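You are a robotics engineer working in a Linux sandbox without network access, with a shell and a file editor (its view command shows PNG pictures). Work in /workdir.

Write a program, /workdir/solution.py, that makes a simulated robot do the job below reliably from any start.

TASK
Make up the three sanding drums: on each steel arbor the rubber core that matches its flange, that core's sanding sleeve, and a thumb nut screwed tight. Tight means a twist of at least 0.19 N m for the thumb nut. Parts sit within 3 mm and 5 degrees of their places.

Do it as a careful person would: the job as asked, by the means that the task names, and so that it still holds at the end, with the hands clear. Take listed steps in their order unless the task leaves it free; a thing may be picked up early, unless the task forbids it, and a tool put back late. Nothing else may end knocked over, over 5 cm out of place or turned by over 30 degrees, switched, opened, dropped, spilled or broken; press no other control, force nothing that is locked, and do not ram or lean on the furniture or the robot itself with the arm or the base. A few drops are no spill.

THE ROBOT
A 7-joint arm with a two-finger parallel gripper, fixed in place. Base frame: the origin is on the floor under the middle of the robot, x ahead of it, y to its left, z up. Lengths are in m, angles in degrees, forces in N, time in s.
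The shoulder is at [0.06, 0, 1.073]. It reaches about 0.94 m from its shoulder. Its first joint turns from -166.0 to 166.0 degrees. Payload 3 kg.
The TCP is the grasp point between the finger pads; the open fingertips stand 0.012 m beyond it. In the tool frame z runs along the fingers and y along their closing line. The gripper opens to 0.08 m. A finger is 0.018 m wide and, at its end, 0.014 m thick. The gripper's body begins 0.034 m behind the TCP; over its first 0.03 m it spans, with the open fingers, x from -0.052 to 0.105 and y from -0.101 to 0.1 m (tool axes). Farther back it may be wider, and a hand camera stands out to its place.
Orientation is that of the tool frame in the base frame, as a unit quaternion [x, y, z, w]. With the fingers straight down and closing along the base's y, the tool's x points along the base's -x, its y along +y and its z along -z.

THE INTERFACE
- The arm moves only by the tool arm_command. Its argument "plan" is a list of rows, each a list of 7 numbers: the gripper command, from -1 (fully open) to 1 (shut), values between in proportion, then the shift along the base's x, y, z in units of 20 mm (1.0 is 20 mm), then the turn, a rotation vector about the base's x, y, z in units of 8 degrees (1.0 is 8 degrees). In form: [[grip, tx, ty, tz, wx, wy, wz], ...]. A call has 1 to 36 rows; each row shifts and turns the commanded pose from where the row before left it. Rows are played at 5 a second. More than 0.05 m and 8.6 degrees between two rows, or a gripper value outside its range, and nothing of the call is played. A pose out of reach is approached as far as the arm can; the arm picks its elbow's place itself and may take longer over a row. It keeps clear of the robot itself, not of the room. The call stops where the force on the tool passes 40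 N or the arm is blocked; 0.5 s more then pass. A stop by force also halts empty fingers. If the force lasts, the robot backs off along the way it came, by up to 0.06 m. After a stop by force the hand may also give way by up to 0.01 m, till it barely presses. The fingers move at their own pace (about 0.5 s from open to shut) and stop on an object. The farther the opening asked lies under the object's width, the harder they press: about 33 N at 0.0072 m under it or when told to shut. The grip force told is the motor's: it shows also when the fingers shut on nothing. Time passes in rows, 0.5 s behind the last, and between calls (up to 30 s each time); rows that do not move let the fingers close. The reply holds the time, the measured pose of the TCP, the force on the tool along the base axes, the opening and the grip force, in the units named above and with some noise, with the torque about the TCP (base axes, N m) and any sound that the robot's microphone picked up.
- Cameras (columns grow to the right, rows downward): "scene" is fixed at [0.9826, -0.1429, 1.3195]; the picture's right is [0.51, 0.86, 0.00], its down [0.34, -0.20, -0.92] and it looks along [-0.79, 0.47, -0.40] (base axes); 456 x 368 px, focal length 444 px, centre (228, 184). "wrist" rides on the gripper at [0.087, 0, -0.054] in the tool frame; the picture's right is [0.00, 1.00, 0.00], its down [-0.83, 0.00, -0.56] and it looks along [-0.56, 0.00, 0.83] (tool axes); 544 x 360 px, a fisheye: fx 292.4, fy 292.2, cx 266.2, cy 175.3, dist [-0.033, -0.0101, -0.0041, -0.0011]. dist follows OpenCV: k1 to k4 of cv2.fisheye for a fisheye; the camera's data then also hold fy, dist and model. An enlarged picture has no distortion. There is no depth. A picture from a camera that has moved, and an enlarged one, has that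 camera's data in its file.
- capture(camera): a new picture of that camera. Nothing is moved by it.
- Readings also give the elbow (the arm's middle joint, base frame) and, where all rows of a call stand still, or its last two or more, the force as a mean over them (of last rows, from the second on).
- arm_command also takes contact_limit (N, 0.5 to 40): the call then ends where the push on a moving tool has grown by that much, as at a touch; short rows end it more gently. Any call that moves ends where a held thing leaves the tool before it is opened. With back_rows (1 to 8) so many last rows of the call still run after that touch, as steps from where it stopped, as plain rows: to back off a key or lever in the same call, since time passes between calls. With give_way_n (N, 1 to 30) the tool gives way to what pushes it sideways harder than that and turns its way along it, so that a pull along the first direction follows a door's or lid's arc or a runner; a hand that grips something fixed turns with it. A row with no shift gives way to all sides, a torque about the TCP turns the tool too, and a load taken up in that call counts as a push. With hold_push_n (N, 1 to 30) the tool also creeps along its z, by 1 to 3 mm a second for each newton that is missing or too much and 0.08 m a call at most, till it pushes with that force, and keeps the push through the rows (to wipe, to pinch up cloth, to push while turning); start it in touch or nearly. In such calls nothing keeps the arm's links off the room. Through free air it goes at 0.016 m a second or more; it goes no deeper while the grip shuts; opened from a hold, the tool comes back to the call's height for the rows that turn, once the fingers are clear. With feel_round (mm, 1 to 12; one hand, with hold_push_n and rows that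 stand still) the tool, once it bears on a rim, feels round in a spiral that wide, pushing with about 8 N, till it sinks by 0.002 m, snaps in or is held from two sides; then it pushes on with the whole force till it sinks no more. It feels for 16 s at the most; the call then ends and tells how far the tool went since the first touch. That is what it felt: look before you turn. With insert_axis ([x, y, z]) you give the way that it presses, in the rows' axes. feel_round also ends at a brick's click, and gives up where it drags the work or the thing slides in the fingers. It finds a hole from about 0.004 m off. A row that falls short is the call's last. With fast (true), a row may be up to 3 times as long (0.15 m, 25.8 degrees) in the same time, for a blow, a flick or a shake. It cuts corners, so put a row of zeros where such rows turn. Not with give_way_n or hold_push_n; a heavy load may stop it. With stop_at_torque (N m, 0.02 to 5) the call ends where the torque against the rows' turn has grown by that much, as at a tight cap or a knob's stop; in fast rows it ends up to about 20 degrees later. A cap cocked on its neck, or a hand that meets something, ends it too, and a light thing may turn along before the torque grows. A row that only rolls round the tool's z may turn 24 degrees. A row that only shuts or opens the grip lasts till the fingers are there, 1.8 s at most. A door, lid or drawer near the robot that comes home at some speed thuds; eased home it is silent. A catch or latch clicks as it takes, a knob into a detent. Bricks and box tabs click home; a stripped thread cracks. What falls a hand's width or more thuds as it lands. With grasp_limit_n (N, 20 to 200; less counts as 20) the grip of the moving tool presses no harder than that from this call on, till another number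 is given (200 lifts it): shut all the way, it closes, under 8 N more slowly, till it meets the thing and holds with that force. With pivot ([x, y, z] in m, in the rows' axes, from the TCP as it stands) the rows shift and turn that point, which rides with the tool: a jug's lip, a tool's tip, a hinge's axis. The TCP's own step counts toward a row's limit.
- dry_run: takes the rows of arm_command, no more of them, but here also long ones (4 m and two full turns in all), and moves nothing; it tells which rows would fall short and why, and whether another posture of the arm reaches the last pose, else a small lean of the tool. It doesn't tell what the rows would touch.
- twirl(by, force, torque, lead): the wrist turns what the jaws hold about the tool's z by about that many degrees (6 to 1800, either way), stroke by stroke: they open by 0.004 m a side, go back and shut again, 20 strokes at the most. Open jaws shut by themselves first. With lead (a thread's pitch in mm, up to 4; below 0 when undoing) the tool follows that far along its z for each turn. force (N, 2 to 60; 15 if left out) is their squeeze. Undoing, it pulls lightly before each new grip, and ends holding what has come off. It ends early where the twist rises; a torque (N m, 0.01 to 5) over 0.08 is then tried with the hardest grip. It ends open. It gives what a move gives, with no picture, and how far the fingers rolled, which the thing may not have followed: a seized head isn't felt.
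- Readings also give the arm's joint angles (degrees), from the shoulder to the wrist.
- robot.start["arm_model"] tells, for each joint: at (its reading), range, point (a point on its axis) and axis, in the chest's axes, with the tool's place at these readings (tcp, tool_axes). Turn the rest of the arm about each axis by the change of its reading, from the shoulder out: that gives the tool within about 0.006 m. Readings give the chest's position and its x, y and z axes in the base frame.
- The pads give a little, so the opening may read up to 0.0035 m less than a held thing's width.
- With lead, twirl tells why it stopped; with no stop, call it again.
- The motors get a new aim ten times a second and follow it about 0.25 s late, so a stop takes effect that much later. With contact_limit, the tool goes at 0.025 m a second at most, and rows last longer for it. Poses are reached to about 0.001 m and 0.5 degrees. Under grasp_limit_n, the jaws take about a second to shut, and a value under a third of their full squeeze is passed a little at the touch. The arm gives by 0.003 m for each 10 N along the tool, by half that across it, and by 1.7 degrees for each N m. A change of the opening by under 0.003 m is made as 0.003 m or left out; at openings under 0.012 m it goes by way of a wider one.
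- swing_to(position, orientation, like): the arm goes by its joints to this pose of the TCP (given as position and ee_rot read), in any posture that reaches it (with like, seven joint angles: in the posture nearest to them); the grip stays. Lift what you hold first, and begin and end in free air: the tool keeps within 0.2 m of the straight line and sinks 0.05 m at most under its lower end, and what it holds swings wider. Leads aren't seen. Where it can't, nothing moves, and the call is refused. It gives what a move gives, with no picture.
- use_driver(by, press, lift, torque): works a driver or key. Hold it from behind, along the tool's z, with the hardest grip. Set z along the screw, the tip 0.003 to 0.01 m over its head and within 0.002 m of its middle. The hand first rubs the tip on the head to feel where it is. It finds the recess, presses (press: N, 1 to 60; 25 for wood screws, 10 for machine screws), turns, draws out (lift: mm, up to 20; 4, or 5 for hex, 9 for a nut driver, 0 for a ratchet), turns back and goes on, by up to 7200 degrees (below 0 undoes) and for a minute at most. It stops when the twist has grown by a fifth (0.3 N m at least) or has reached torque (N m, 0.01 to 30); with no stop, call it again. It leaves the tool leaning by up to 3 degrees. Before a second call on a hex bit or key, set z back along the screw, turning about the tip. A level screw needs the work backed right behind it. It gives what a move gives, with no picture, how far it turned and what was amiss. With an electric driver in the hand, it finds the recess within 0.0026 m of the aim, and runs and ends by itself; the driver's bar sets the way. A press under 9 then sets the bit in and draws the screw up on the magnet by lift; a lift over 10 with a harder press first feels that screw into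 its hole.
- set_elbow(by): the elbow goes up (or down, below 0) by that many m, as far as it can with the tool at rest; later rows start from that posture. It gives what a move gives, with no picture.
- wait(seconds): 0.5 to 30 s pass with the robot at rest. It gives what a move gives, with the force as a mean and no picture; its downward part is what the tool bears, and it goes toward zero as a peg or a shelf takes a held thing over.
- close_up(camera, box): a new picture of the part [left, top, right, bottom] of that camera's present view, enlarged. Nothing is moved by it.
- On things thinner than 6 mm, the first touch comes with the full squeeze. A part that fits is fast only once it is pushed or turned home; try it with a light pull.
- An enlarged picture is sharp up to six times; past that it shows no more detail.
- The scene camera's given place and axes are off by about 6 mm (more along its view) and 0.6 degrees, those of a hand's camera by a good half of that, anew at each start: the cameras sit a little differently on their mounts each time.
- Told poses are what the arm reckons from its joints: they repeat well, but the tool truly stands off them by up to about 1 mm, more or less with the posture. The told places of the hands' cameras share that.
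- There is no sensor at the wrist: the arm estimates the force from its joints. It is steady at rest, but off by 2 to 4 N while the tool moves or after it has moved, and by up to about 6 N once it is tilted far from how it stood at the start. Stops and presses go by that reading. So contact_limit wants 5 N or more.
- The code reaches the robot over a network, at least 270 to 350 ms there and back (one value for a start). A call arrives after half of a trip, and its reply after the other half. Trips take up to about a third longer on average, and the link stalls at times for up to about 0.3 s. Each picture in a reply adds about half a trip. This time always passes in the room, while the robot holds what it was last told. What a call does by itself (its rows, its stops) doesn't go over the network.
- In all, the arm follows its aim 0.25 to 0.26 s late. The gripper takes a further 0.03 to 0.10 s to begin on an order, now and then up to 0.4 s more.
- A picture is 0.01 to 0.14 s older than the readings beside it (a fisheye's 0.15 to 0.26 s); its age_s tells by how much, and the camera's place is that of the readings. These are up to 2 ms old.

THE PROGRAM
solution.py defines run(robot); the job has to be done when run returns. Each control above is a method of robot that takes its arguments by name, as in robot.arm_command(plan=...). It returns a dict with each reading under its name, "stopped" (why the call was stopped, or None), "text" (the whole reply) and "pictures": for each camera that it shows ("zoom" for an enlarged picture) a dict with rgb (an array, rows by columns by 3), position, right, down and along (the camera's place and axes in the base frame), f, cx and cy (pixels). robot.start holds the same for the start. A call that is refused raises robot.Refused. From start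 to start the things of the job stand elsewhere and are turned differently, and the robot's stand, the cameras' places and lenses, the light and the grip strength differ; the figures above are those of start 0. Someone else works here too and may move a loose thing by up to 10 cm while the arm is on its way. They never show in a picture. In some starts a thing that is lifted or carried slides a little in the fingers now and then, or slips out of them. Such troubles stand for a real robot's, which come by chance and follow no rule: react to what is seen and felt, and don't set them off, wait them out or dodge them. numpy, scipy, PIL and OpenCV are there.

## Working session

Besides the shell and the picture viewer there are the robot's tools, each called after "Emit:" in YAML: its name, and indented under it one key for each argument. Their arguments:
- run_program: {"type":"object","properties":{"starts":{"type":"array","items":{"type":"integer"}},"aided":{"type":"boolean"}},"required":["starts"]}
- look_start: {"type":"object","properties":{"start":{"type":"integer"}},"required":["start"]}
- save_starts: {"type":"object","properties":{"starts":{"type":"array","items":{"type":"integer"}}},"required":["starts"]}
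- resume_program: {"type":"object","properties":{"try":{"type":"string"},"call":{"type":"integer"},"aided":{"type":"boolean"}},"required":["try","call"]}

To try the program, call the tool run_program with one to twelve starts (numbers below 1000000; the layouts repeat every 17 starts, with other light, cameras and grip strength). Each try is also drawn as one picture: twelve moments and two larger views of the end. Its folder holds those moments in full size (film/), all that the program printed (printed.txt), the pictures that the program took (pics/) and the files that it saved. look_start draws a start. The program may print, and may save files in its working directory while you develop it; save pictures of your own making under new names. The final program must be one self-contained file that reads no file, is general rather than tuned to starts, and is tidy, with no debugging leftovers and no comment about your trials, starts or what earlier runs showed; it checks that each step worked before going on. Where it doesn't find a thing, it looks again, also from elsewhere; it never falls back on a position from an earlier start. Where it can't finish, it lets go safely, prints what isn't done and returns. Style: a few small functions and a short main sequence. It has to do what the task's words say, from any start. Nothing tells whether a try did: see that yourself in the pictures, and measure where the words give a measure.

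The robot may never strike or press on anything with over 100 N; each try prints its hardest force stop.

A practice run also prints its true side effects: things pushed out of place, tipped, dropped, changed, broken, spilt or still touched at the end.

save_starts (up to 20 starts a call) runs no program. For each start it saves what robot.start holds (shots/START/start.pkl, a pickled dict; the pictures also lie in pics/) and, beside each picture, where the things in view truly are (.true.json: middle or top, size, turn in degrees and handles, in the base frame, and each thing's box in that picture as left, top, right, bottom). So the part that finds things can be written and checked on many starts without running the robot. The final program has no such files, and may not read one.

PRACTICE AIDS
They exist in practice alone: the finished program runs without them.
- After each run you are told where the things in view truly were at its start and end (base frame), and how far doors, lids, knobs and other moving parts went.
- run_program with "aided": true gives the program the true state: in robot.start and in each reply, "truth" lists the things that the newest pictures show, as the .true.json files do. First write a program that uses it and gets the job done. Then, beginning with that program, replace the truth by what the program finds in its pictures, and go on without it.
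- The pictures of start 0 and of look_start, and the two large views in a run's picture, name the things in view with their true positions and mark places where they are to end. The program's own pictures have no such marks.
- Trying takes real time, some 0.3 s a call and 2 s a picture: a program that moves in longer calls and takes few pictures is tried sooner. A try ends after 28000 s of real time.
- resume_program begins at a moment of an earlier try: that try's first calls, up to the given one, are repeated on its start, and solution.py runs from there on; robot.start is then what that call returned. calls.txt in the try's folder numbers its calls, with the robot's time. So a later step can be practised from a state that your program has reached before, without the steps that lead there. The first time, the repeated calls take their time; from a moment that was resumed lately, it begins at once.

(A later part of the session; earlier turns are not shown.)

Emit:
run_program:
  starts: [170002,170003,170004,170005,170006,170008,510019,510020,510021,510022,510023,510025]

```text
start 170002: the program ran to its end; ended at 1411 s after 511 calls; force stops 0; side effects: none; picture: runs/048_start170002/film.png
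truly, at the start (base frame, m): small drum core middle [0.568, 0.156, 0.885], turned 180.0 degrees; small sanding sleeve middle [0.545, 0.306, 0.884], turned -29.0 degrees; medium drum core middle [0.692, 0.563, 0.885], turned -32.0 degrees; medium sanding sleeve middle [0.637, 0.141, 0.884], turned 117.0 degrees; large drum core middle [0.598, 0.24, 0.885], turned 178.0 degrees; large sanding sleeve middle [0.548, 0.509, 0.884], turned -15.0 degrees; thumb nut middle [0.618, 0.3, 0.868], turned -105.0 degrees; thumb nut middle [0.508, 0.226, 0.868], turned -177.0 degrees; thumb nut middle [0.5, 0.109, 0.868], turned 13.0 degrees; vice jaw middle [0.484, -0.1, 0.93], slid to 0.0 (shut 0.0, open 0.08); vice screw bar middle [0.409, -0.1, 0.906], turned to 0.0 degrees (shut 0.0, open 200.0)
truly, at the end (base frame, m): small sanding sleeve middle [0.664, 0.385, 0.908], turned 35.0 degrees; medium drum core middle [0.664, 0.308, 0.909], turned -72.0 degrees; medium sanding sleeve middle [0.664, 0.308, 0.908], turned 132.0 degrees; large drum core middle [0.664, 0.22, 0.909], turned -130.0 degrees; large sanding sleeve middle [0.663, 0.219, 0.908], turned -36.0 degrees; thumb nut middle [0.664, 0.22, 0.942], turned 152.0 degrees; thumb nut middle [0.664, 0.385, 0.941], turned 65.0 degrees; thumb nut middle [0.664, 0.308, 0.942], turned -130.0 degrees; vice jaw middle [0.484, -0.1, 0.93], slid to 0.0 (shut 0.0, open 0.08); pencil middle [0.755, 0.28, 0.864], turned -85.0 degrees; vice screw bar middle [0.409, -0.1, 0.906], turned to 0.0 degrees (shut 0.0, open 200.0)
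truly, parts that move: vice jaw slides from 0 (shut) to 80 (open) mm: 0 at the start, 0 to 0 on the way, 0 at the end; vice screw bar turns from 0 (shut) to 200 (open) degrees: 0 at the start, 0 to 0 on the way, 0 at the end; sanding disc turns from 0 (shut) to 360 (open) degrees: 0 at the start, 0 to 0 on the way, 0 at the end; sander switch turns from -10 (shut) to 10 (open) degrees: -10 at the start, -10 to -10 on the way, -10 at the end
Trouble with a core: the fingers did not close on the core
The small drum is done.
The medium drum is done.
The large drum is done.

start 170003: the program ran to its end; ended at 1204 s after 422 calls; force stops 0; side effects: none; picture: runs/048_start170003/film.png
truly, at the start (base frame, m): small drum core middle [0.491, 0.379, 0.885], turned -165.0 degrees; small sanding sleeve middle [0.702, -0.001, 0.884], turned -72.0 degrees; medium drum core middle [0.54, 0.448, 0.885], turned 123.0 degrees; medium sanding sleeve middle [0.527, -0.048, 0.884], turned 80.0 degrees; large drum core middle [0.574, 0.336, 0.885], turned -74.0 degrees; large sanding sleeve middle [0.486, 0.127, 0.884], turned -143.0 degrees; thumb nut middle [0.612, 0.232, 0.868], turned 90.0 degrees; thumb nut middle [0.404, 0.397, 0.868], turned -1.0 degrees; thumb nut middle [0.424, 0.04, 0.868], turned -77.0 degrees; pine offcut middle [0.67, 0.3, 0.87], turned -80.0 degrees
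truly, at the end (base frame, m): small sanding sleeve middle [0.564, 0.235, 0.908], turned -79.0 degrees; medium drum core middle [0.564, 0.158, 0.909], turned 100.0 degrees; medium sanding sleeve middle [0.564, 0.157, 0.908], turned 106.0 degrees; large drum core middle [0.564, 0.07, 0.909], turned -69.0 degrees; large sanding sleeve middle [0.564, 0.07, 0.908], turned -104.0 degrees; thumb nut middle [0.564, 0.07, 0.942], turned -27.0 degrees; thumb nut middle [0.564, 0.158, 0.942], turned 126.0 degrees; thumb nut middle [0.564, 0.235, 0.941], turned 152.0 degrees; pencil middle [0.655, 0.13, 0.864], turned -85.0 degrees; pine offcut middle [0.67, 0.3, 0.87], turned -80.0 degrees; sanding disc middle [0.876, 0.09, 0.99], turned to 0.0 degrees (shut 0.0, open 360.0); dowel pin middle [0.77, 0.306, 0.894], turned -90.0 degrees; dowel tin middle [0.77, 0.32, 0.88], turned -90.0 degrees; open wax tin middle [0.7, -0.1, 0.871], turned -90.0 degrees
truly, parts that move: sanding disc turns from 0 (shut) to 360 (open) degrees: 0 at the start, 0 to 0 on the way, 0 at the end; sander switch turns from -10 (shut) to 10 (open) degrees: -10 at the start, -10 to -10 on the way, -10 at the end; vice jaw slides from 0 (shut) to 80 (open) mm: 0 at the start, 0 to 0 on the way, 0 at the end; vice screw bar turns from 0 (shut) to 200 (open) degrees: 0 at the start, 0 to 0 on the way, 0 at the end
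The small drum is done.
The medium drum is done.
The large drum is done.

start 170004: the program ran to its end; ended at 1283 s after 442 calls; force stops 0; side effects: none; picture: runs/048_start170004/film.png
truly, at the start (base frame, m): small drum core middle [0.539, 0.336, 0.885], turned 18.0 degrees; small sanding sleeve middle [0.461, 0.2, 0.884], turned -115.0 degrees; medium drum core middle [0.585, 0.566, 0.885], turned -95.0 degrees; medium sanding sleeve middle [0.554, 0.105, 0.884], turned 42.0 degrees; large drum core middle [0.529, 0.426, 0.885], turned 57.0 degrees; large sanding sleeve middle [0.552, 0.255, 0.884], turned -93.0 degrees; thumb nut middle [0.62, 0.464, 0.868], turned -40.0 degrees; thumb nut middle [0.478, 0.279, 0.868], turned -152.0 degrees; thumb nut middle [0.467, 0.033, 0.868], turned 11.0 degrees; vice jaw middle [0.434, -0.15, 0.93], slid to 0.0 (shut 0.0, open 0.08); vice screw bar middle [0.359, -0.15, 0.906], turned to 0.0 degrees (shut 0.0, open 200.0)
truly, at the end (base frame, m): small drum core middle [0.614, 0.335, 0.909], turned 89.0 degrees; small sanding sleeve middle [0.614, 0.335, 0.908], turned -109.0 degrees; medium drum core middle [0.614, 0.258, 0.909], turned -149.0 degrees; medium sanding sleeve middle [0.615, 0.257, 0.908], turned 32.0 degrees; large drum core middle [0.614, 0.17, 0.909], turned 35.0 degrees; large sanding sleeve middle [0.615, 0.17, 0.908], turned 158.0 degrees; thumb nut middle [0.614, 0.17, 0.941], turned 99.0 degrees; thumb nut middle [0.614, 0.335, 0.941], turned 74.0 degrees; thumb nut middle [0.614, 0.258, 0.941], turned -134.0 degrees; pencil middle [0.705, 0.23, 0.864], turned -85.0 degrees; pine offcut middle [0.72, 0.4, 0.87], turned -80.0 degrees; vice jaw middle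 [0.434, -0.15, 0.93], slid to 0.0 (shut 0.0, open 0.08)
truly, parts that move: vice jaw slides from 0 (shut) to 80 (open) mm: 0 at the start, 0 to 0 on the way, 0 at the end; vice screw bar turns from 0 (shut) to 200 (open) degrees: 0 at the start, 0 to 0 on the way, 0 at the end; sanding disc turns from 0 (shut) to 360 (open) degrees: 0 at the start, 0 to 0 on the way, 0 at the end; sander switch turns from -10 (shut) to 10 (open) degrees: -10 at the start, -10 to -10 on the way, -10 at the end
The small drum is done.
The medium drum is done.
The large drum is done.

start 170005: the program ran to its end; ended at 1177 s after 422 calls; force stops 0; side effects: none; picture: runs/048_start170005/film.png
truly, at the start (base frame, m): small drum core middle [0.44, 0.119, 0.885], turned -71.0 degrees; small sanding sleeve middle [0.383, 0.128, 0.884], turned 16.0 degrees; medium drum core middle [0.487, 0.398, 0.885], turned 55.0 degrees; medium sanding sleeve middle [0.371, -0.068, 0.884], turned -98.0 degrees; large drum core middle [0.451, 0.232, 0.885], turned 174.0 degrees; large sanding sleeve middle [0.448, -0.064, 0.884], turned 168.0 degrees; thumb nut middle [0.415, 0.065, 0.868], turned 155.0 degrees; thumb nut middle [0.657, 0.351, 0.868], turned -167.0 degrees; thumb nut middle [0.513, -0.027, 0.868], turned 162.0 degrees; pine offcut middle [0.62, 0.3, 0.87], turned -80.0 degrees; pencil middle [0.605, 0.13, 0.864], turned -85.0 degrees; dowel pin middle [0.708, 0.327, 0.894], turned -90.0 degrees; dowel pin middle [0.72, 0.306, 0.894], turned -90.0 degrees; rough spacer block middle [0.655, 0.435, 0.87], turned 2.0 degrees; dowel pin middle [0.732, 0.327, 0.894], turned -90.0 degrees; dowel tin middle [0.72, 0.32, 0.88], turned -90.0 degrees
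truly, at the end (base frame, m): small drum core middle [0.514, 0.235, 0.909], turned -35.0 degrees; small sanding sleeve middle [0.514, 0.235, 0.908], turned 64.0 degrees; medium drum core middle [0.514, 0.158, 0.909], turned 34.0 degrees; medium sanding sleeve middle [0.514, 0.158, 0.908], turned -21.0 degrees; large drum core middle [0.514, 0.069, 0.909], turned 79.0 degrees; large sanding sleeve middle [0.514, 0.069, 0.908], turned -171.0 degrees; thumb nut middle [0.514, 0.235, 0.941], turned 58.0 degrees; thumb nut middle [0.514, 0.07, 0.941], turned 133.0 degrees; thumb nut middle [0.514, 0.158, 0.942], turned 4.0 degrees; pencil middle [0.605, 0.13, 0.864], turned -85.0 degrees; pine offcut middle [0.62, 0.3, 0.87], turned -80.0 degrees; sanding disc middle [0.826, 0.09, 0.99], turned to 0.0 degrees (shut 0.0, open 360.0); dowel pin middle [0.72, 0.306, 0.894], turned -90.0 degrees; dowel pin middle [0.732, 0.327, 0.894], turned -90.0 degrees; dowel tin middle [0.72, 0.32, 0.88], turned -90.0 degrees; open wax tin middle [0.65, -0.1, 0.871], turned -90.0 degrees
truly, parts that move: sanding disc turns from 0 (shut) to 360 (open) degrees: 0 at the start, 0 to 0 on the way, 0 at the end; vice jaw slides from 0 (shut) to 80 (open) mm: 0 at the start, 0 to 0 on the way, 0 at the end; sander switch turns from -10 (shut) to 10 (open) degrees: -10 at the start, -10 to -10 on the way, -10 at the end; vice screw bar turns from 0 (shut) to 200 (open) degrees: 0 at the start, 0 to 0 on the way, 0 at the end
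The small drum is done.
The medium drum is done.
The large drum is done.

start 170006: the program ran to its end; ended at 1743 s after 680 calls; force stops 0; side effects: none; picture: runs/048_start170006/film.png
truly, at the start (base frame, m): small drum core middle [0.543, -0.004, 0.885], turned 13.0 degrees; small sanding sleeve middle [0.465, -0.01, 0.884], turned -19.0 degrees; medium drum core middle [0.46, 0.455, 0.885], turned -139.0 degrees; medium sanding sleeve middle [0.387, -0.055, 0.884], turned -86.0 degrees; large drum core middle [0.417, 0.251, 0.885], turned -94.0 degrees; large sanding sleeve middle [0.443, 0.105, 0.884], turned 136.0 degrees; thumb nut middle [0.546, 0.372, 0.868], turned -44.0 degrees; thumb nut middle [0.474, 0.332, 0.868], turned -37.0 degrees; thumb nut middle [0.383, 0.006, 0.868], turned -30.0 degrees; pine offcut middle [0.62, 0.3, 0.87], turned -80.0 degrees; pencil middle [0.605, 0.13, 0.864], turned -85.0 degrees; dowel pin middle [0.708, 0.327, 0.894], turned -90.0 degrees; dowel pin middle [0.72, 0.306, 0.894], turned -90.0 degrees; rough spacer block middle [0.655, 0.435, 0.87], turned 2.0 degrees; dowel pin middle [0.732, 0.327, 0.894], turned -90.0 degrees; dowel tin middle [0.72, 0.32, 0.88], turned -90.0 degrees
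truly, at the end (base frame, m): small sanding sleeve middle [0.514, 0.235, 0.908], turned 10.0 degrees; medium drum core middle [0.514, 0.158, 0.909], turned -166.0 degrees; medium sanding sleeve middle [0.514, 0.158, 0.908], turned -18.0 degrees; large drum core middle [0.514, 0.07, 0.909], turned -91.0 degrees; large sanding sleeve middle [0.514, 0.07, 0.908], turned 179.0 degrees; thumb nut middle [0.514, 0.07, 0.942], turned 174.0 degrees; thumb nut middle [0.514, 0.158, 0.941], turned 80.0 degrees; thumb nut middle [0.514, 0.235, 0.941], turned -166.0 degrees; pencil middle [0.605, 0.13, 0.864], turned -85.0 degrees; pine offcut middle [0.62, 0.3, 0.87], turned -80.0 degrees; sanding disc middle [0.826, 0.09, 0.99], turned to 0.0 degrees (shut 0.0, open 360.0); dowel pin middle [0.72, 0.306, 0.894], turned -90.0 degrees; dowel pin middle [0.708, 0.327, 0.894], turned -90.0 degrees; dowel pin middle [0.732, 0.327, 0.894], turned -90.0 degrees; dowel tin middle [0.72, 0.32, 0.88], turned -90.0 degrees; open wax tin middle [0.65, -0.1, 0.871], turned -90.0 degrees
truly, parts that move: sanding disc turns from 0 (shut) to 360 (open) degrees: 0 at the start, 0 to 0 on the way, 0 at the end; sander switch turns from -10 (shut) to 10 (open) degrees: -10 at the start, -10 to -10 on the way, -10 at the end; vice jaw slides from 0 (shut) to 80 (open) mm: 0 at the start, 0 to 0 on the way, 0 at the end; vice screw bar turns from 0 (shut) to 200 (open) degrees: 0 at the start, 0 to 0 on the way, 0 at the end
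Trouble with a core: stopped in row 5: the held thing left the tool; the commanded pose is now the measured one
Trouble with a sleeve: stopped in row 6: the held thing left the tool; the commanded pose is now the measured one
Trouble with a nut: the fingers did not close on the nut
The small drum is done.
The medium drum is done.
The large drum is done.

start 170008: the program ran to its end; ended at 1277 s after 447 calls; force stops 0; side effects: none; picture: runs/048_start170008/film.png
truly, at the start (base frame, m): small drum core middle [0.372, 0.451, 0.885], turned -152.0 degrees; small sanding sleeve middle [0.489, 0.3, 0.884], turned 87.0 degrees; medium drum core middle [0.551, 0.361, 0.885], turned -77.0 degrees; medium sanding sleeve middle [0.374, 0.122, 0.884], turned -115.0 degrees; large drum core middle [0.28, 0.248, 0.885], turned -45.0 degrees; large sanding sleeve middle [0.404, -0.068, 0.884], turned 97.0 degrees; thumb nut middle [0.414, 0.218, 0.868], turned -21.0 degrees; thumb nut middle [0.406, 0.392, 0.868], turned -58.0 degrees; thumb nut middle [0.497, -0.016, 0.868], turned -119.0 degrees; pencil middle [0.555, 0.13, 0.864], turned -85.0 degrees; pine offcut middle [0.57, 0.3, 0.87], turned -80.0 degrees; dowel pin middle [0.658, 0.327, 0.894], turned -90.0 degrees; dowel pin middle [0.67, 0.306, 0.894], turned -90.0 degrees; dowel pin middle [0.682, 0.327, 0.894], turned -90.0 degrees; dowel tin middle [0.67, 0.32, 0.88], turned -90.0 degrees; sanding disc middle [0.776, 0.09, 0.99], turned to 0.0 degrees (shut 0.0, open 360.0)
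truly, at the end (base frame, m): small drum core middle [0.464, 0.235, 0.909], turned -175.0 degrees; small sanding sleeve middle [0.464, 0.235, 0.908], turned 67.0 degrees; medium drum core middle [0.464, 0.158, 0.909], turned -34.0 degrees; medium sanding sleeve middle [0.465, 0.157, 0.908], turned -60.0 degrees; large drum core middle [0.464, 0.07, 0.909], turned -81.0 degrees; large sanding sleeve middle [0.464, 0.07, 0.908], turned 124.0 degrees; thumb nut middle [0.464, 0.07, 0.941], turned 52.0 degrees; thumb nut middle [0.464, 0.158, 0.941], turned 110.0 degrees; thumb nut middle [0.464, 0.235, 0.941], turned -180.0 degrees; pencil middle [0.555, 0.13, 0.864], turned -85.0 degrees; sanding disc middle [0.776, 0.09, 0.99], turned to 0.0 degrees (shut 0.0, open 360.0); pine offcut middle [0.57, 0.3, 0.87], turned -80.0 degrees; dowel pin middle [0.67, 0.306, 0.894], turned -90.0 degrees; dowel pin middle [0.658, 0.327, 0.894], turned -90.0 degrees; dowel pin middle [0.682, 0.327, 0.894], turned -90.0 degrees; dowel tin middle [0.67, 0.32, 0.88], turned -90.0 degrees
truly, parts that move: sanding disc turns from 0 (shut) to 360 (open) degrees: 0 at the start, 0 to 0 on the way, 0 at the end; vice jaw slides from 0 (shut) to 80 (open) mm: 0 at the start, 0 to 0 on the way, 0 at the end; sander switch turns from -10 (shut) to 10 (open) degrees: -10 at the start, -10 to -10 on the way, -10 at the end; vice screw bar turns from 0 (shut) to 200 (open) degrees: 0 at the start, 0 to 0 on the way, 0 at the end
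The small drum is done.
The medium drum is done.
The large drum is done.

start 510019: the program ran to its end; ended at 1417 s after 513 calls; force stops 0; side effects: none; picture: runs/048_start510019/film.png
truly, at the start (base frame, m): small drum core middle [0.568, 0.156, 0.885], turned 180.0 degrees; small sanding sleeve middle [0.545, 0.306, 0.884], turned -29.0 degrees; medium drum core middle [0.692, 0.563, 0.885], turned -32.0 degrees; medium sanding sleeve middle [0.637, 0.141, 0.884], turned 117.0 degrees; large drum core middle [0.598, 0.24, 0.885], turned 178.0 degrees; large sanding sleeve middle [0.548, 0.509, 0.884], turned -15.0 degrees; thumb nut middle [0.618, 0.3, 0.868], turned -105.0 degrees; thumb nut middle [0.508, 0.226, 0.868], turned -177.0 degrees; thumb nut middle [0.5, 0.109, 0.868], turned 13.0 degrees; vice jaw middle [0.484, -0.1, 0.93], slid to 0.0 (shut 0.0, open 0.08); vice screw bar middle [0.409, -0.1, 0.906], turned to 0.0 degrees (shut 0.0, open 200.0)
truly, at the end (base frame, m): small sanding sleeve middle [0.664, 0.386, 0.908], turned 35.0 degrees; medium drum core middle [0.664, 0.308, 0.909], turned -17.0 degrees; medium sanding sleeve middle [0.664, 0.308, 0.908], turned 133.0 degrees; large drum core middle [0.664, 0.219, 0.909], turned 89.0 degrees; large sanding sleeve middle [0.664, 0.219, 0.908], turned -37.0 degrees; thumb nut middle [0.664, 0.22, 0.942], turned 153.0 degrees; thumb nut middle [0.664, 0.385, 0.942], turned -29.0 degrees; thumb nut middle [0.664, 0.308, 0.941], turned -129.0 degrees; vice jaw middle [0.484, -0.1, 0.93], slid to 0.0 (shut 0.0, open 0.08); pencil middle [0.755, 0.28, 0.864], turned -85.0 degrees; vice screw bar middle [0.409, -0.1, 0.906], turned to 0.0 degrees (shut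 0.0, open 200.0)
truly, parts that move: vice jaw slides from 0 (shut) to 80 (open) mm: 0 at the start, 0 to 0 on the way, 0 at the end; vice screw bar turns from 0 (shut) to 200 (open) degrees: 0 at the start, 0 to 0 on the way, 0 at the end; sanding disc turns from 0 (shut) to 360 (open) degrees: 0 at the start, 0 to 0 on the way, 0 at the end; sander switch turns from -10 (shut) to 10 (open) degrees: -10 at the start, -10 to -10 on the way, -10 at the end
Trouble with a core: the fingers did not close on the core
The small drum is done.
The medium drum is done.
The large drum is done.

start 510020: the program ran to its end; ended at 1196 s after 422 calls; force stops 0; side effects: none; picture: runs/048_start510020/film.png
truly, at the start (base frame, m): small drum core middle [0.491, 0.379, 0.885], turned -165.0 degrees; small sanding sleeve middle [0.702, -0.001, 0.884], turned -72.0 degrees; medium drum core middle [0.54, 0.448, 0.885], turned 123.0 degrees; medium sanding sleeve middle [0.527, -0.048, 0.884], turned 80.0 degrees; large drum core middle [0.574, 0.336, 0.885], turned -74.0 degrees; large sanding sleeve middle [0.486, 0.127, 0.884], turned -143.0 degrees; thumb nut middle [0.612, 0.232, 0.868], turned 90.0 degrees; thumb nut middle [0.404, 0.397, 0.868], turned -1.0 degrees; thumb nut middle [0.424, 0.04, 0.868], turned -77.0 degrees; pine offcut middle [0.67, 0.3, 0.87], turned -80.0 degrees
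truly, at the end (base frame, m): small drum core middle [0.564, 0.235, 0.909], turned 179.0 degrees; small sanding sleeve middle [0.563, 0.236, 0.908], turned -79.0 degrees; medium drum core middle [0.564, 0.157, 0.909], turned 99.0 degrees; medium sanding sleeve middle [0.564, 0.157, 0.908], turned 106.0 degrees; large drum core middle [0.564, 0.069, 0.909], turned -63.0 degrees; large sanding sleeve middle [0.564, 0.069, 0.908], turned -104.0 degrees; thumb nut middle [0.564, 0.07, 0.941], turned -26.0 degrees; thumb nut middle [0.564, 0.158, 0.942], turned 150.0 degrees; thumb nut middle [0.564, 0.235, 0.941], turned 174.0 degrees; pencil middle [0.655, 0.13, 0.864], turned -85.0 degrees; pine offcut middle [0.67, 0.3, 0.87], turned -80.0 degrees; sanding disc middle [0.876, 0.09, 0.99], turned to 0.0 degrees (shut 0.0, open 360.0); dowel pin middle [0.77, 0.306, 0.894], turned -90.0 degrees; dowel pin middle [0.782, 0.327, 0.894], turned -90.0 degrees; dowel tin middle [0.77, 0.32, 0.88], turned -90.0 degrees; open wax tin middle [0.7, -0.1, 0.871], turned -90.0 degrees
truly, parts that move: sanding disc turns from 0 (shut) to 360 (open) degrees: 0 at the start, 0 to 0 on the way, 0 at the end; vice jaw slides from 0 (shut) to 80 (open) mm: 0 at the start, 0 to 0 on the way, 0 at the end; sander switch turns from -10 (shut) to 10 (open) degrees: -10 at the start, -10 to -10 on the way, -10 at the end; vice screw bar turns from 0 (shut) to 200 (open) degrees: 0 at the start, 0 to 0 on the way, 0 at the end
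The small drum is done.
The medium drum is done.
The large drum is done.

start 510021: the program ran to its end; ended at 1192 s after 437 calls; force stops 0; side effects: none; picture: runs/048_start510021/film.png
truly, at the start (base frame, m): small drum core middle [0.539, 0.336, 0.885], turned 18.0 degrees; small sanding sleeve middle [0.461, 0.2, 0.884], turned -115.0 degrees; medium drum core middle [0.586, 0.566, 0.885], turned -95.0 degrees; medium sanding sleeve middle [0.554, 0.105, 0.884], turned 42.0 degrees; large drum core middle [0.529, 0.426, 0.885], turned 57.0 degrees; large sanding sleeve middle [0.552, 0.254, 0.884], turned -93.0 degrees; thumb nut middle [0.62, 0.464, 0.868], turned -40.0 degrees; thumb nut middle [0.478, 0.279, 0.868], turned -152.0 degrees; thumb nut middle [0.467, 0.033, 0.868], turned 11.0 degrees
truly, at the end (base frame, m): small sanding sleeve middle [0.614, 0.335, 0.908], turned -108.0 degrees; medium drum core middle [0.614, 0.258, 0.909], turned -149.0 degrees; medium sanding sleeve middle [0.614, 0.258, 0.908], turned 31.0 degrees; large drum core middle [0.614, 0.17, 0.909], turned 34.0 degrees; large sanding sleeve middle [0.614, 0.169, 0.908], turned 158.0 degrees; thumb nut middle [0.614, 0.17, 0.942], turned 84.0 degrees; thumb nut middle [0.614, 0.335, 0.941], turned 77.0 degrees; thumb nut middle [0.614, 0.258, 0.942], turned -76.0 degrees; pencil middle [0.705, 0.23, 0.864], turned -85.0 degrees; pine offcut middle [0.72, 0.4, 0.87], turned -80.0 degrees; vice jaw middle [0.434, -0.15, 0.93], slid to 0.0 (shut 0.0, open 0.08)
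truly, parts that move: sanding disc turns from 0 (shut) to 360 (open) degrees: 0 at the start, 0 to 0 on the way, 0 at the end; vice jaw slides from 0 (shut) to 80 (open) mm: 0 at the start, 0 to 0 on the way, 0 at the end; sander switch turns from -10 (shut) to 10 (open) degrees: -10 at the start, -10 to -10 on the way, -10 at the end; vice screw bar turns from 0 (shut) to 200 (open) degrees: 0 at the start, 0 to 0 on the way, 0 at the end
The small drum is done.
The medium drum is done.
The large drum is done.

start 510022: the program ran to its end; ended at 1222 s after 437 calls; force stops 0; side effects: none; picture: runs/048_start510022/film.png
truly, at the start (base frame, m): small drum core middle [0.44, 0.119, 0.885], turned -71.0 degrees; small sanding sleeve middle [0.383, 0.128, 0.884], turned 16.0 degrees; medium drum core middle [0.487, 0.398, 0.885], turned 55.0 degrees; medium sanding sleeve middle [0.371, -0.068, 0.884], turned -98.0 degrees; large drum core middle [0.451, 0.232, 0.885], turned 174.0 degrees; large sanding sleeve middle [0.448, -0.064, 0.884], turned 168.0 degrees; thumb nut middle [0.415, 0.065, 0.868], turned 155.0 degrees; thumb nut middle [0.657, 0.351, 0.868], turned -167.0 degrees; thumb nut middle [0.513, -0.027, 0.868], turned 162.0 degrees; pine offcut middle [0.62, 0.3, 0.87], turned -80.0 degrees; rough spacer block middle [0.655, 0.435, 0.87], turned 2.0 degrees; pencil middle [0.605, 0.13, 0.864], turned -85.0 degrees; rough spacer block middle [0.659, 0.485, 0.87], turned -2.0 degrees; dowel pin middle [0.708, 0.327, 0.894], turned -90.0 degrees
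truly, at the end (base frame, m): small drum core middle [0.514, 0.235, 0.909], turned -35.0 degrees; small sanding sleeve middle [0.513, 0.235, 0.908], turned 64.0 degrees; medium drum core middle [0.514, 0.158, 0.909], turned 34.0 degrees; medium sanding sleeve middle [0.515, 0.158, 0.908], turned -160.0 degrees; large drum core middle [0.514, 0.07, 0.909], turned 80.0 degrees; large sanding sleeve middle [0.514, 0.07, 0.908], turned -171.0 degrees; thumb nut middle [0.514, 0.235, 0.942], turned 54.0 degrees; thumb nut middle [0.514, 0.07, 0.941], turned 36.0 degrees; thumb nut middle [0.514, 0.158, 0.942], turned 13.0 degrees; pencil middle [0.605, 0.13, 0.864], turned -85.0 degrees; pine offcut middle [0.62, 0.3, 0.87], turned -80.0 degrees; sanding disc middle [0.826, 0.09, 0.99], turned to 0.0 degrees (shut 0.0, open 360.0); dowel pin middle [0.72, 0.306, 0.894], turned -90.0 degrees; dowel tin middle [0.72, 0.32, 0.88], turned -90.0 degrees; open wax tin middle [0.65, -0.1, 0.871], turned -90.0 degrees; rough spacer block middle [0.655, 0.435, 0.87], turned 2.0 degrees
truly, parts that move: sanding disc turns from 0 (shut) to 360 (open) degrees: 0 at the start, 0 to 0 on the way, 0 at the end; vice jaw slides from 0 (shut) to 80 (open) mm: 0 at the start, 0 to 0 on the way, 0 at the end; sander switch turns from -10 (shut) to 10 (open) degrees: -10 at the start, -10 to -10 on the way, -10 at the end; vice screw bar turns from 0 (shut) to 200 (open) degrees: 0 at the start, 0 to 0 on the way, 0 at the end
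The small drum is done.
The medium drum is done.
The large drum is done.

start 510023: the program ran to its end; ended at 1433 s after 565 calls; force stops 0; side effects: none; picture: runs/048_start510023/film.png
truly, at the start (base frame, m): small drum core middle [0.543, -0.004, 0.885], turned 13.0 degrees; small sanding sleeve middle [0.465, -0.01, 0.884], turned -19.0 degrees; medium drum core middle [0.46, 0.455, 0.885], turned -139.0 degrees; medium sanding sleeve middle [0.387, -0.055, 0.884], turned -86.0 degrees; large drum core middle [0.417, 0.251, 0.885], turned -94.0 degrees; large sanding sleeve middle [0.443, 0.105, 0.884], turned 136.0 degrees; thumb nut middle [0.546, 0.372, 0.868], turned -44.0 degrees; thumb nut middle [0.474, 0.332, 0.868], turned -37.0 degrees; thumb nut middle [0.383, 0.006, 0.868], turned -30.0 degrees; pine offcut middle [0.62, 0.3, 0.87], turned -80.0 degrees; pencil middle [0.605, 0.13, 0.864], turned -85.0 degrees; rough spacer block middle [0.655, 0.435, 0.87], turned 2.0 degrees; dowel pin middle [0.708, 0.327, 0.894], turned -90.0 degrees; dowel pin middle [0.72, 0.306, 0.894], turned -90.0 degrees; dowel pin middle [0.732, 0.327, 0.894], turned -90.0 degrees; rough spacer block middle [0.659, 0.485, 0.87], turned -2.0 degrees
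truly, at the end (base frame, m): small drum core middle [0.514, 0.235, 0.909], turned 13.0 degrees; small sanding sleeve middle [0.514, 0.235, 0.908], turned 40.0 degrees; medium drum core middle [0.514, 0.158, 0.909], turned -160.0 degrees; medium sanding sleeve middle [0.513, 0.157, 0.908], turned -15.0 degrees; large drum core middle [0.514, 0.069, 0.909], turned -64.0 degrees; large sanding sleeve middle [0.514, 0.069, 0.908], turned 175.0 degrees; thumb nut middle [0.514, 0.07, 0.941], turned 84.0 degrees; thumb nut middle [0.514, 0.158, 0.941], turned 130.0 degrees; thumb nut middle [0.514, 0.235, 0.941], turned -151.0 degrees; pencil middle [0.605, 0.13, 0.864], turned -85.0 degrees; pine offcut middle [0.62, 0.3, 0.87], turned -80.0 degrees; sanding disc middle [0.826, 0.09, 0.99], turned to 0.0 degrees (shut 0.0, open 360.0); dowel pin middle [0.72, 0.306, 0.894], turned -90.0 degrees; dowel pin middle [0.708, 0.327, 0.894], turned -90.0 degrees; dowel pin middle [0.732, 0.327, 0.894], turned -90.0 degrees; dowel tin middle [0.72, 0.32, 0.88], turned -90.0 degrees
truly, parts that move: sanding disc turns from 0 (shut) to 360 (open) degrees: 0 at the start, 0 to 0 on the way, 0 at the end; vice jaw slides from 0 (shut) to 80 (open) mm: 0 at the start, 0 to 0 on the way, 0 at the end; sander switch turns from -10 (shut) to 10 (open) degrees: -10 at the start, -10 to -10 on the way, -10 at the end; vice screw bar turns from 0 (shut) to 200 (open) degrees: 0 at the start, 0 to 0 on the way, 0 at the end
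Trouble with a core: the fingers did not close on the core
Trouble with a nut: stopped in row 4: the held thing left the tool; the commanded pose is now the measured one
The small drum is done.
The medium drum is done.
The large drum is done.

start 510025: the program ran to its end; ended at 1469 s after 555 calls; force stops 0; side effects: none; picture: runs/048_start510025/film.png
truly, at the start (base frame, m): small drum core middle [0.372, 0.451, 0.885], turned -152.0 degrees; small sanding sleeve middle [0.489, 0.3, 0.884], turned 87.0 degrees; medium drum core middle [0.551, 0.361, 0.885], turned -77.0 degrees; medium sanding sleeve middle [0.374, 0.122, 0.884], turned -115.0 degrees; large drum core middle [0.28, 0.248, 0.885], turned -45.0 degrees; large sanding sleeve middle [0.404, -0.069, 0.884], turned 97.0 degrees; thumb nut middle [0.414, 0.218, 0.868], turned -21.0 degrees; thumb nut middle [0.406, 0.392, 0.868], turned -58.0 degrees; thumb nut middle [0.497, -0.016, 0.868], turned -119.0 degrees
truly, at the end (base frame, m): small drum core middle [0.464, 0.235, 0.909], turned -164.0 degrees; small sanding sleeve middle [0.463, 0.234, 0.908], turned 67.0 degrees; medium drum core middle [0.464, 0.158, 0.909], turned -45.0 degrees; medium sanding sleeve middle [0.465, 0.157, 0.908], turned -61.0 degrees; large drum core middle [0.464, 0.07, 0.909], turned -81.0 degrees; large sanding sleeve middle [0.463, 0.069, 0.908], turned 124.0 degrees; thumb nut middle [0.464, 0.07, 0.941], turned 54.0 degrees; thumb nut middle [0.464, 0.158, 0.941], turned 106.0 degrees; thumb nut middle [0.464, 0.235, 0.941], turned 163.0 degrees; pencil middle [0.555, 0.13, 0.864], turned -85.0 degrees; sanding disc middle [0.776, 0.09, 0.99], turned to 0.0 degrees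 (shut 0.0, open 360.0); pine offcut middle [0.57, 0.3, 0.87], turned -80.0 degrees; dowel pin middle [0.67, 0.306, 0.894], turned -90.0 degrees; dowel pin middle [0.658, 0.327, 0.894], turned -90.0 degrees; dowel tin middle [0.67, 0.32, 0.88], turned -90.0 degrees; rough spacer block middle [0.605, 0.435, 0.87], turned 2.0 degrees
truly, parts that move: sanding disc turns from 0 (shut) to 360 (open) degrees: 0 at the start, 0 to 0 on the way, 0 at the end; vice jaw slides from 0 (shut) to 80 (open) mm: 0 at the start, 0 to 0 on the way, 0 at the end; sander switch turns from -10 (shut) to 10 (open) degrees: -10 at the start, -10 to -10 on the way, -10 at the end; vice screw bar turns from 0 (shut) to 200 (open) degrees: 0 at the start, 0 to 0 on the way, 0 at the end
Trouble with a nut: stopped in row 6: the held thing left the tool; the commanded pose is now the measured one
Trouble with a nut: the fingers did not close on the nut
The small drum is done.
The medium drum is done.
The large drum is done.
```

View /workdir/runs/048_start170006/film.png

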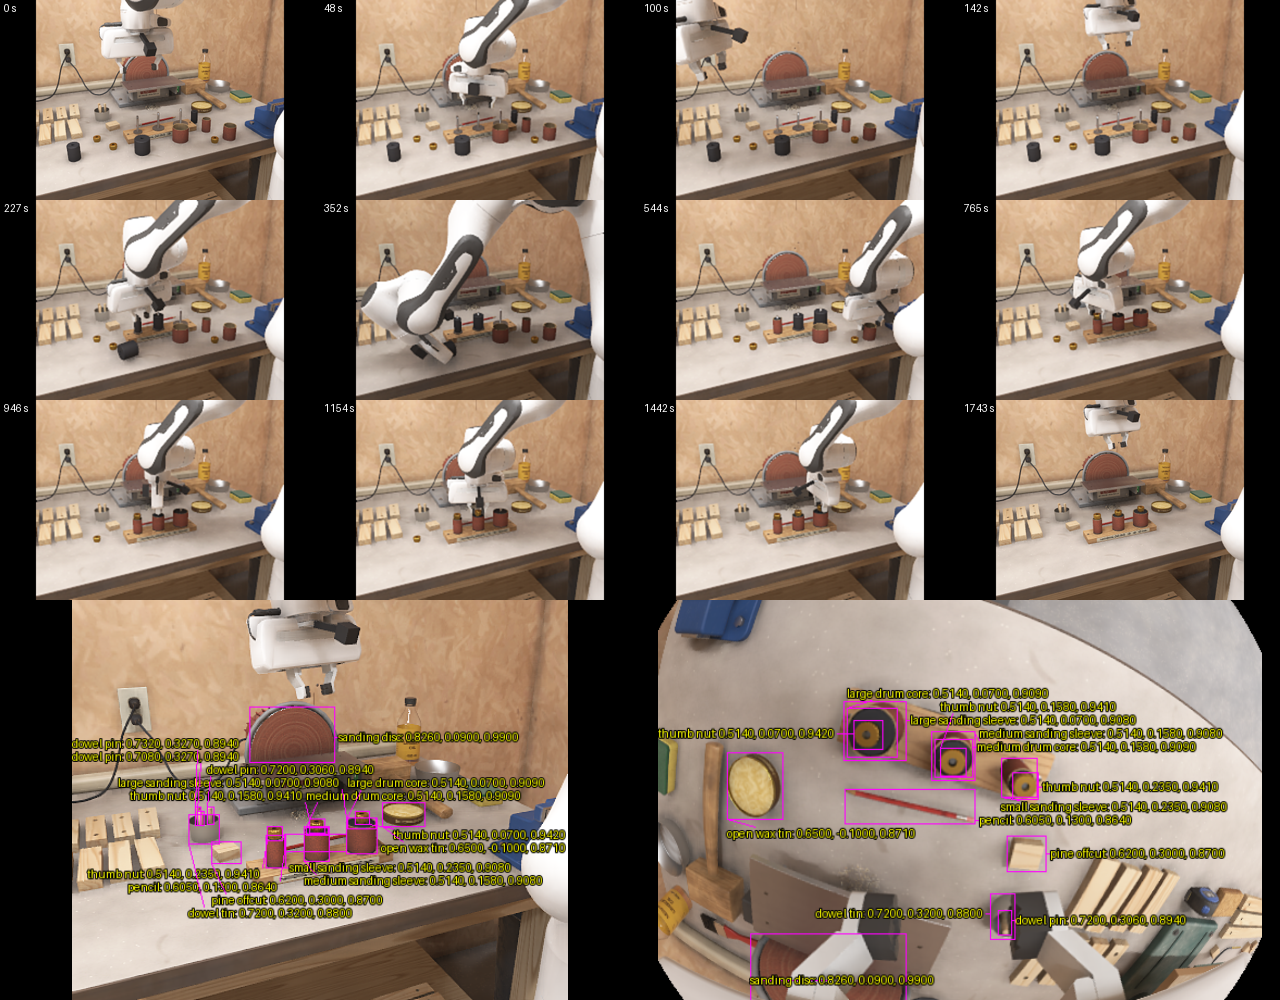

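```bash
cd /workdir; cat runs/04[78]_*/printed.txt | sed 's/stopped in row [0-9]*: //; s/;.*//' | sort | uniq -c; echo runs with trouble: $(grep -l Trouble runs/04[78]_*/printed.txt | wc -l); for d in runs/04[78]_*; do cmp -s $d/solution.py solution.py || echo differs $d; done; grep -n "open(\|pickle\|truth\|#dev" solution.py; python3 - <<'E'
import glob,cv2,numpy as np
ims=[]
for r in ('047_start1013','047_start1016','047_start1044','047_start1019','048_start170002','048_start170003','048_start170006','048_start510019','048_start510021'):
    f=sorted(glob.glob(f'runs/{r}/film/*.png'))[-1]; im=cv2.imread(f); im=cv2.resize(im,(400,323))
    cv2.putText(im,r[9:],(5,20),0,0.7,(0,255,255),2); ims.append(im)
cv2.imwrite('/tmp/ends.png',np.vstack([np.hstack(ims[i:i+3]) for i in (0,3,6)]))
E
```

```text
     24 The large drum is done.
     24 The medium drum is done.
     24 The small drum is done.
      3 Trouble with a core: the fingers did not close on the core
      1 Trouble with a core: the held thing left the tool
      3 Trouble with a nut: the fingers did not close on the nut
      3 Trouble with a nut: the held thing left the tool
      2 Trouble with a sleeve: the fingers did not close on the sleeve
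      1 Trouble with a sleeve: the force on the tool changed by as much as was asked
      1 Trouble with a sleeve: the held thing left the tool
runs with trouble: 9
```

View /tmp/ends.png

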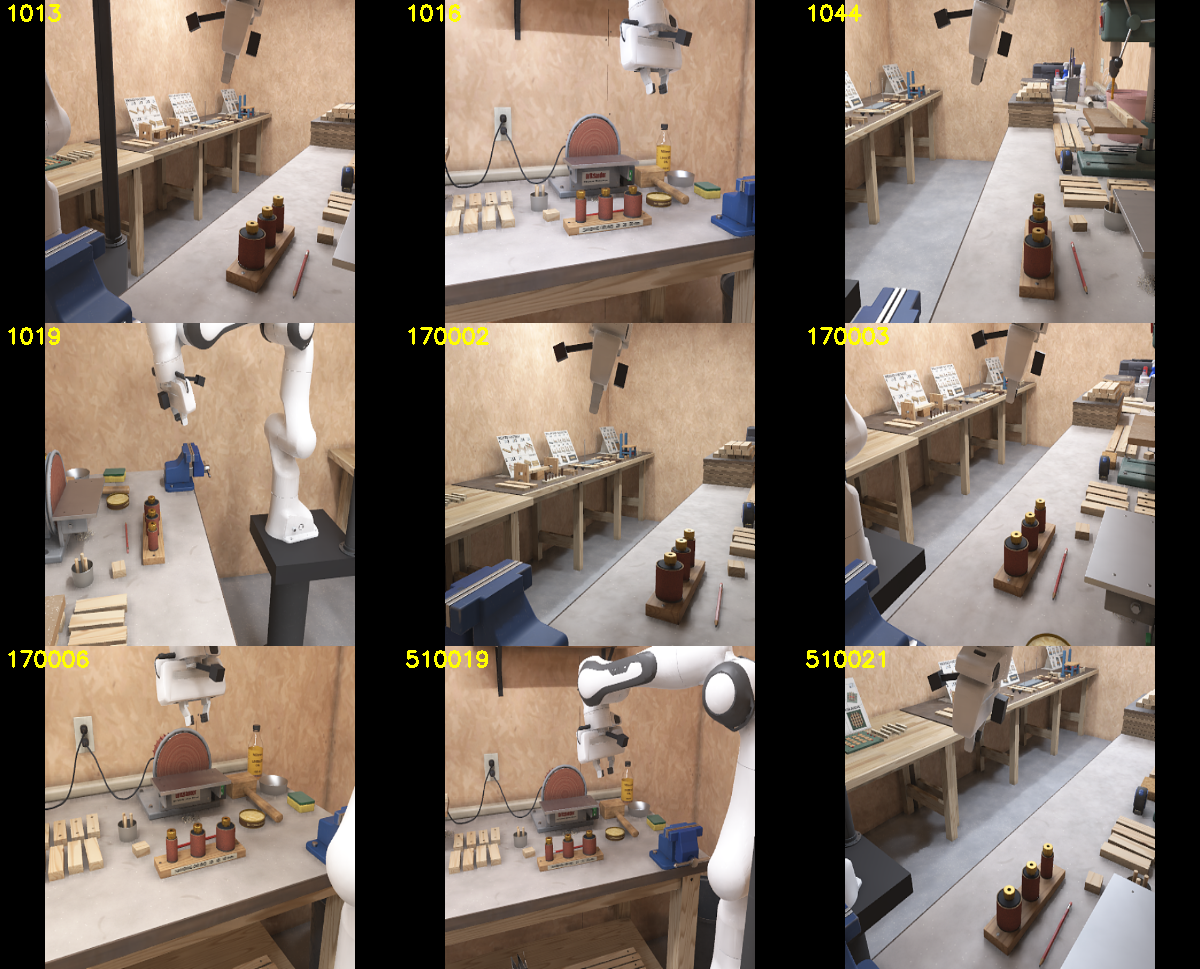

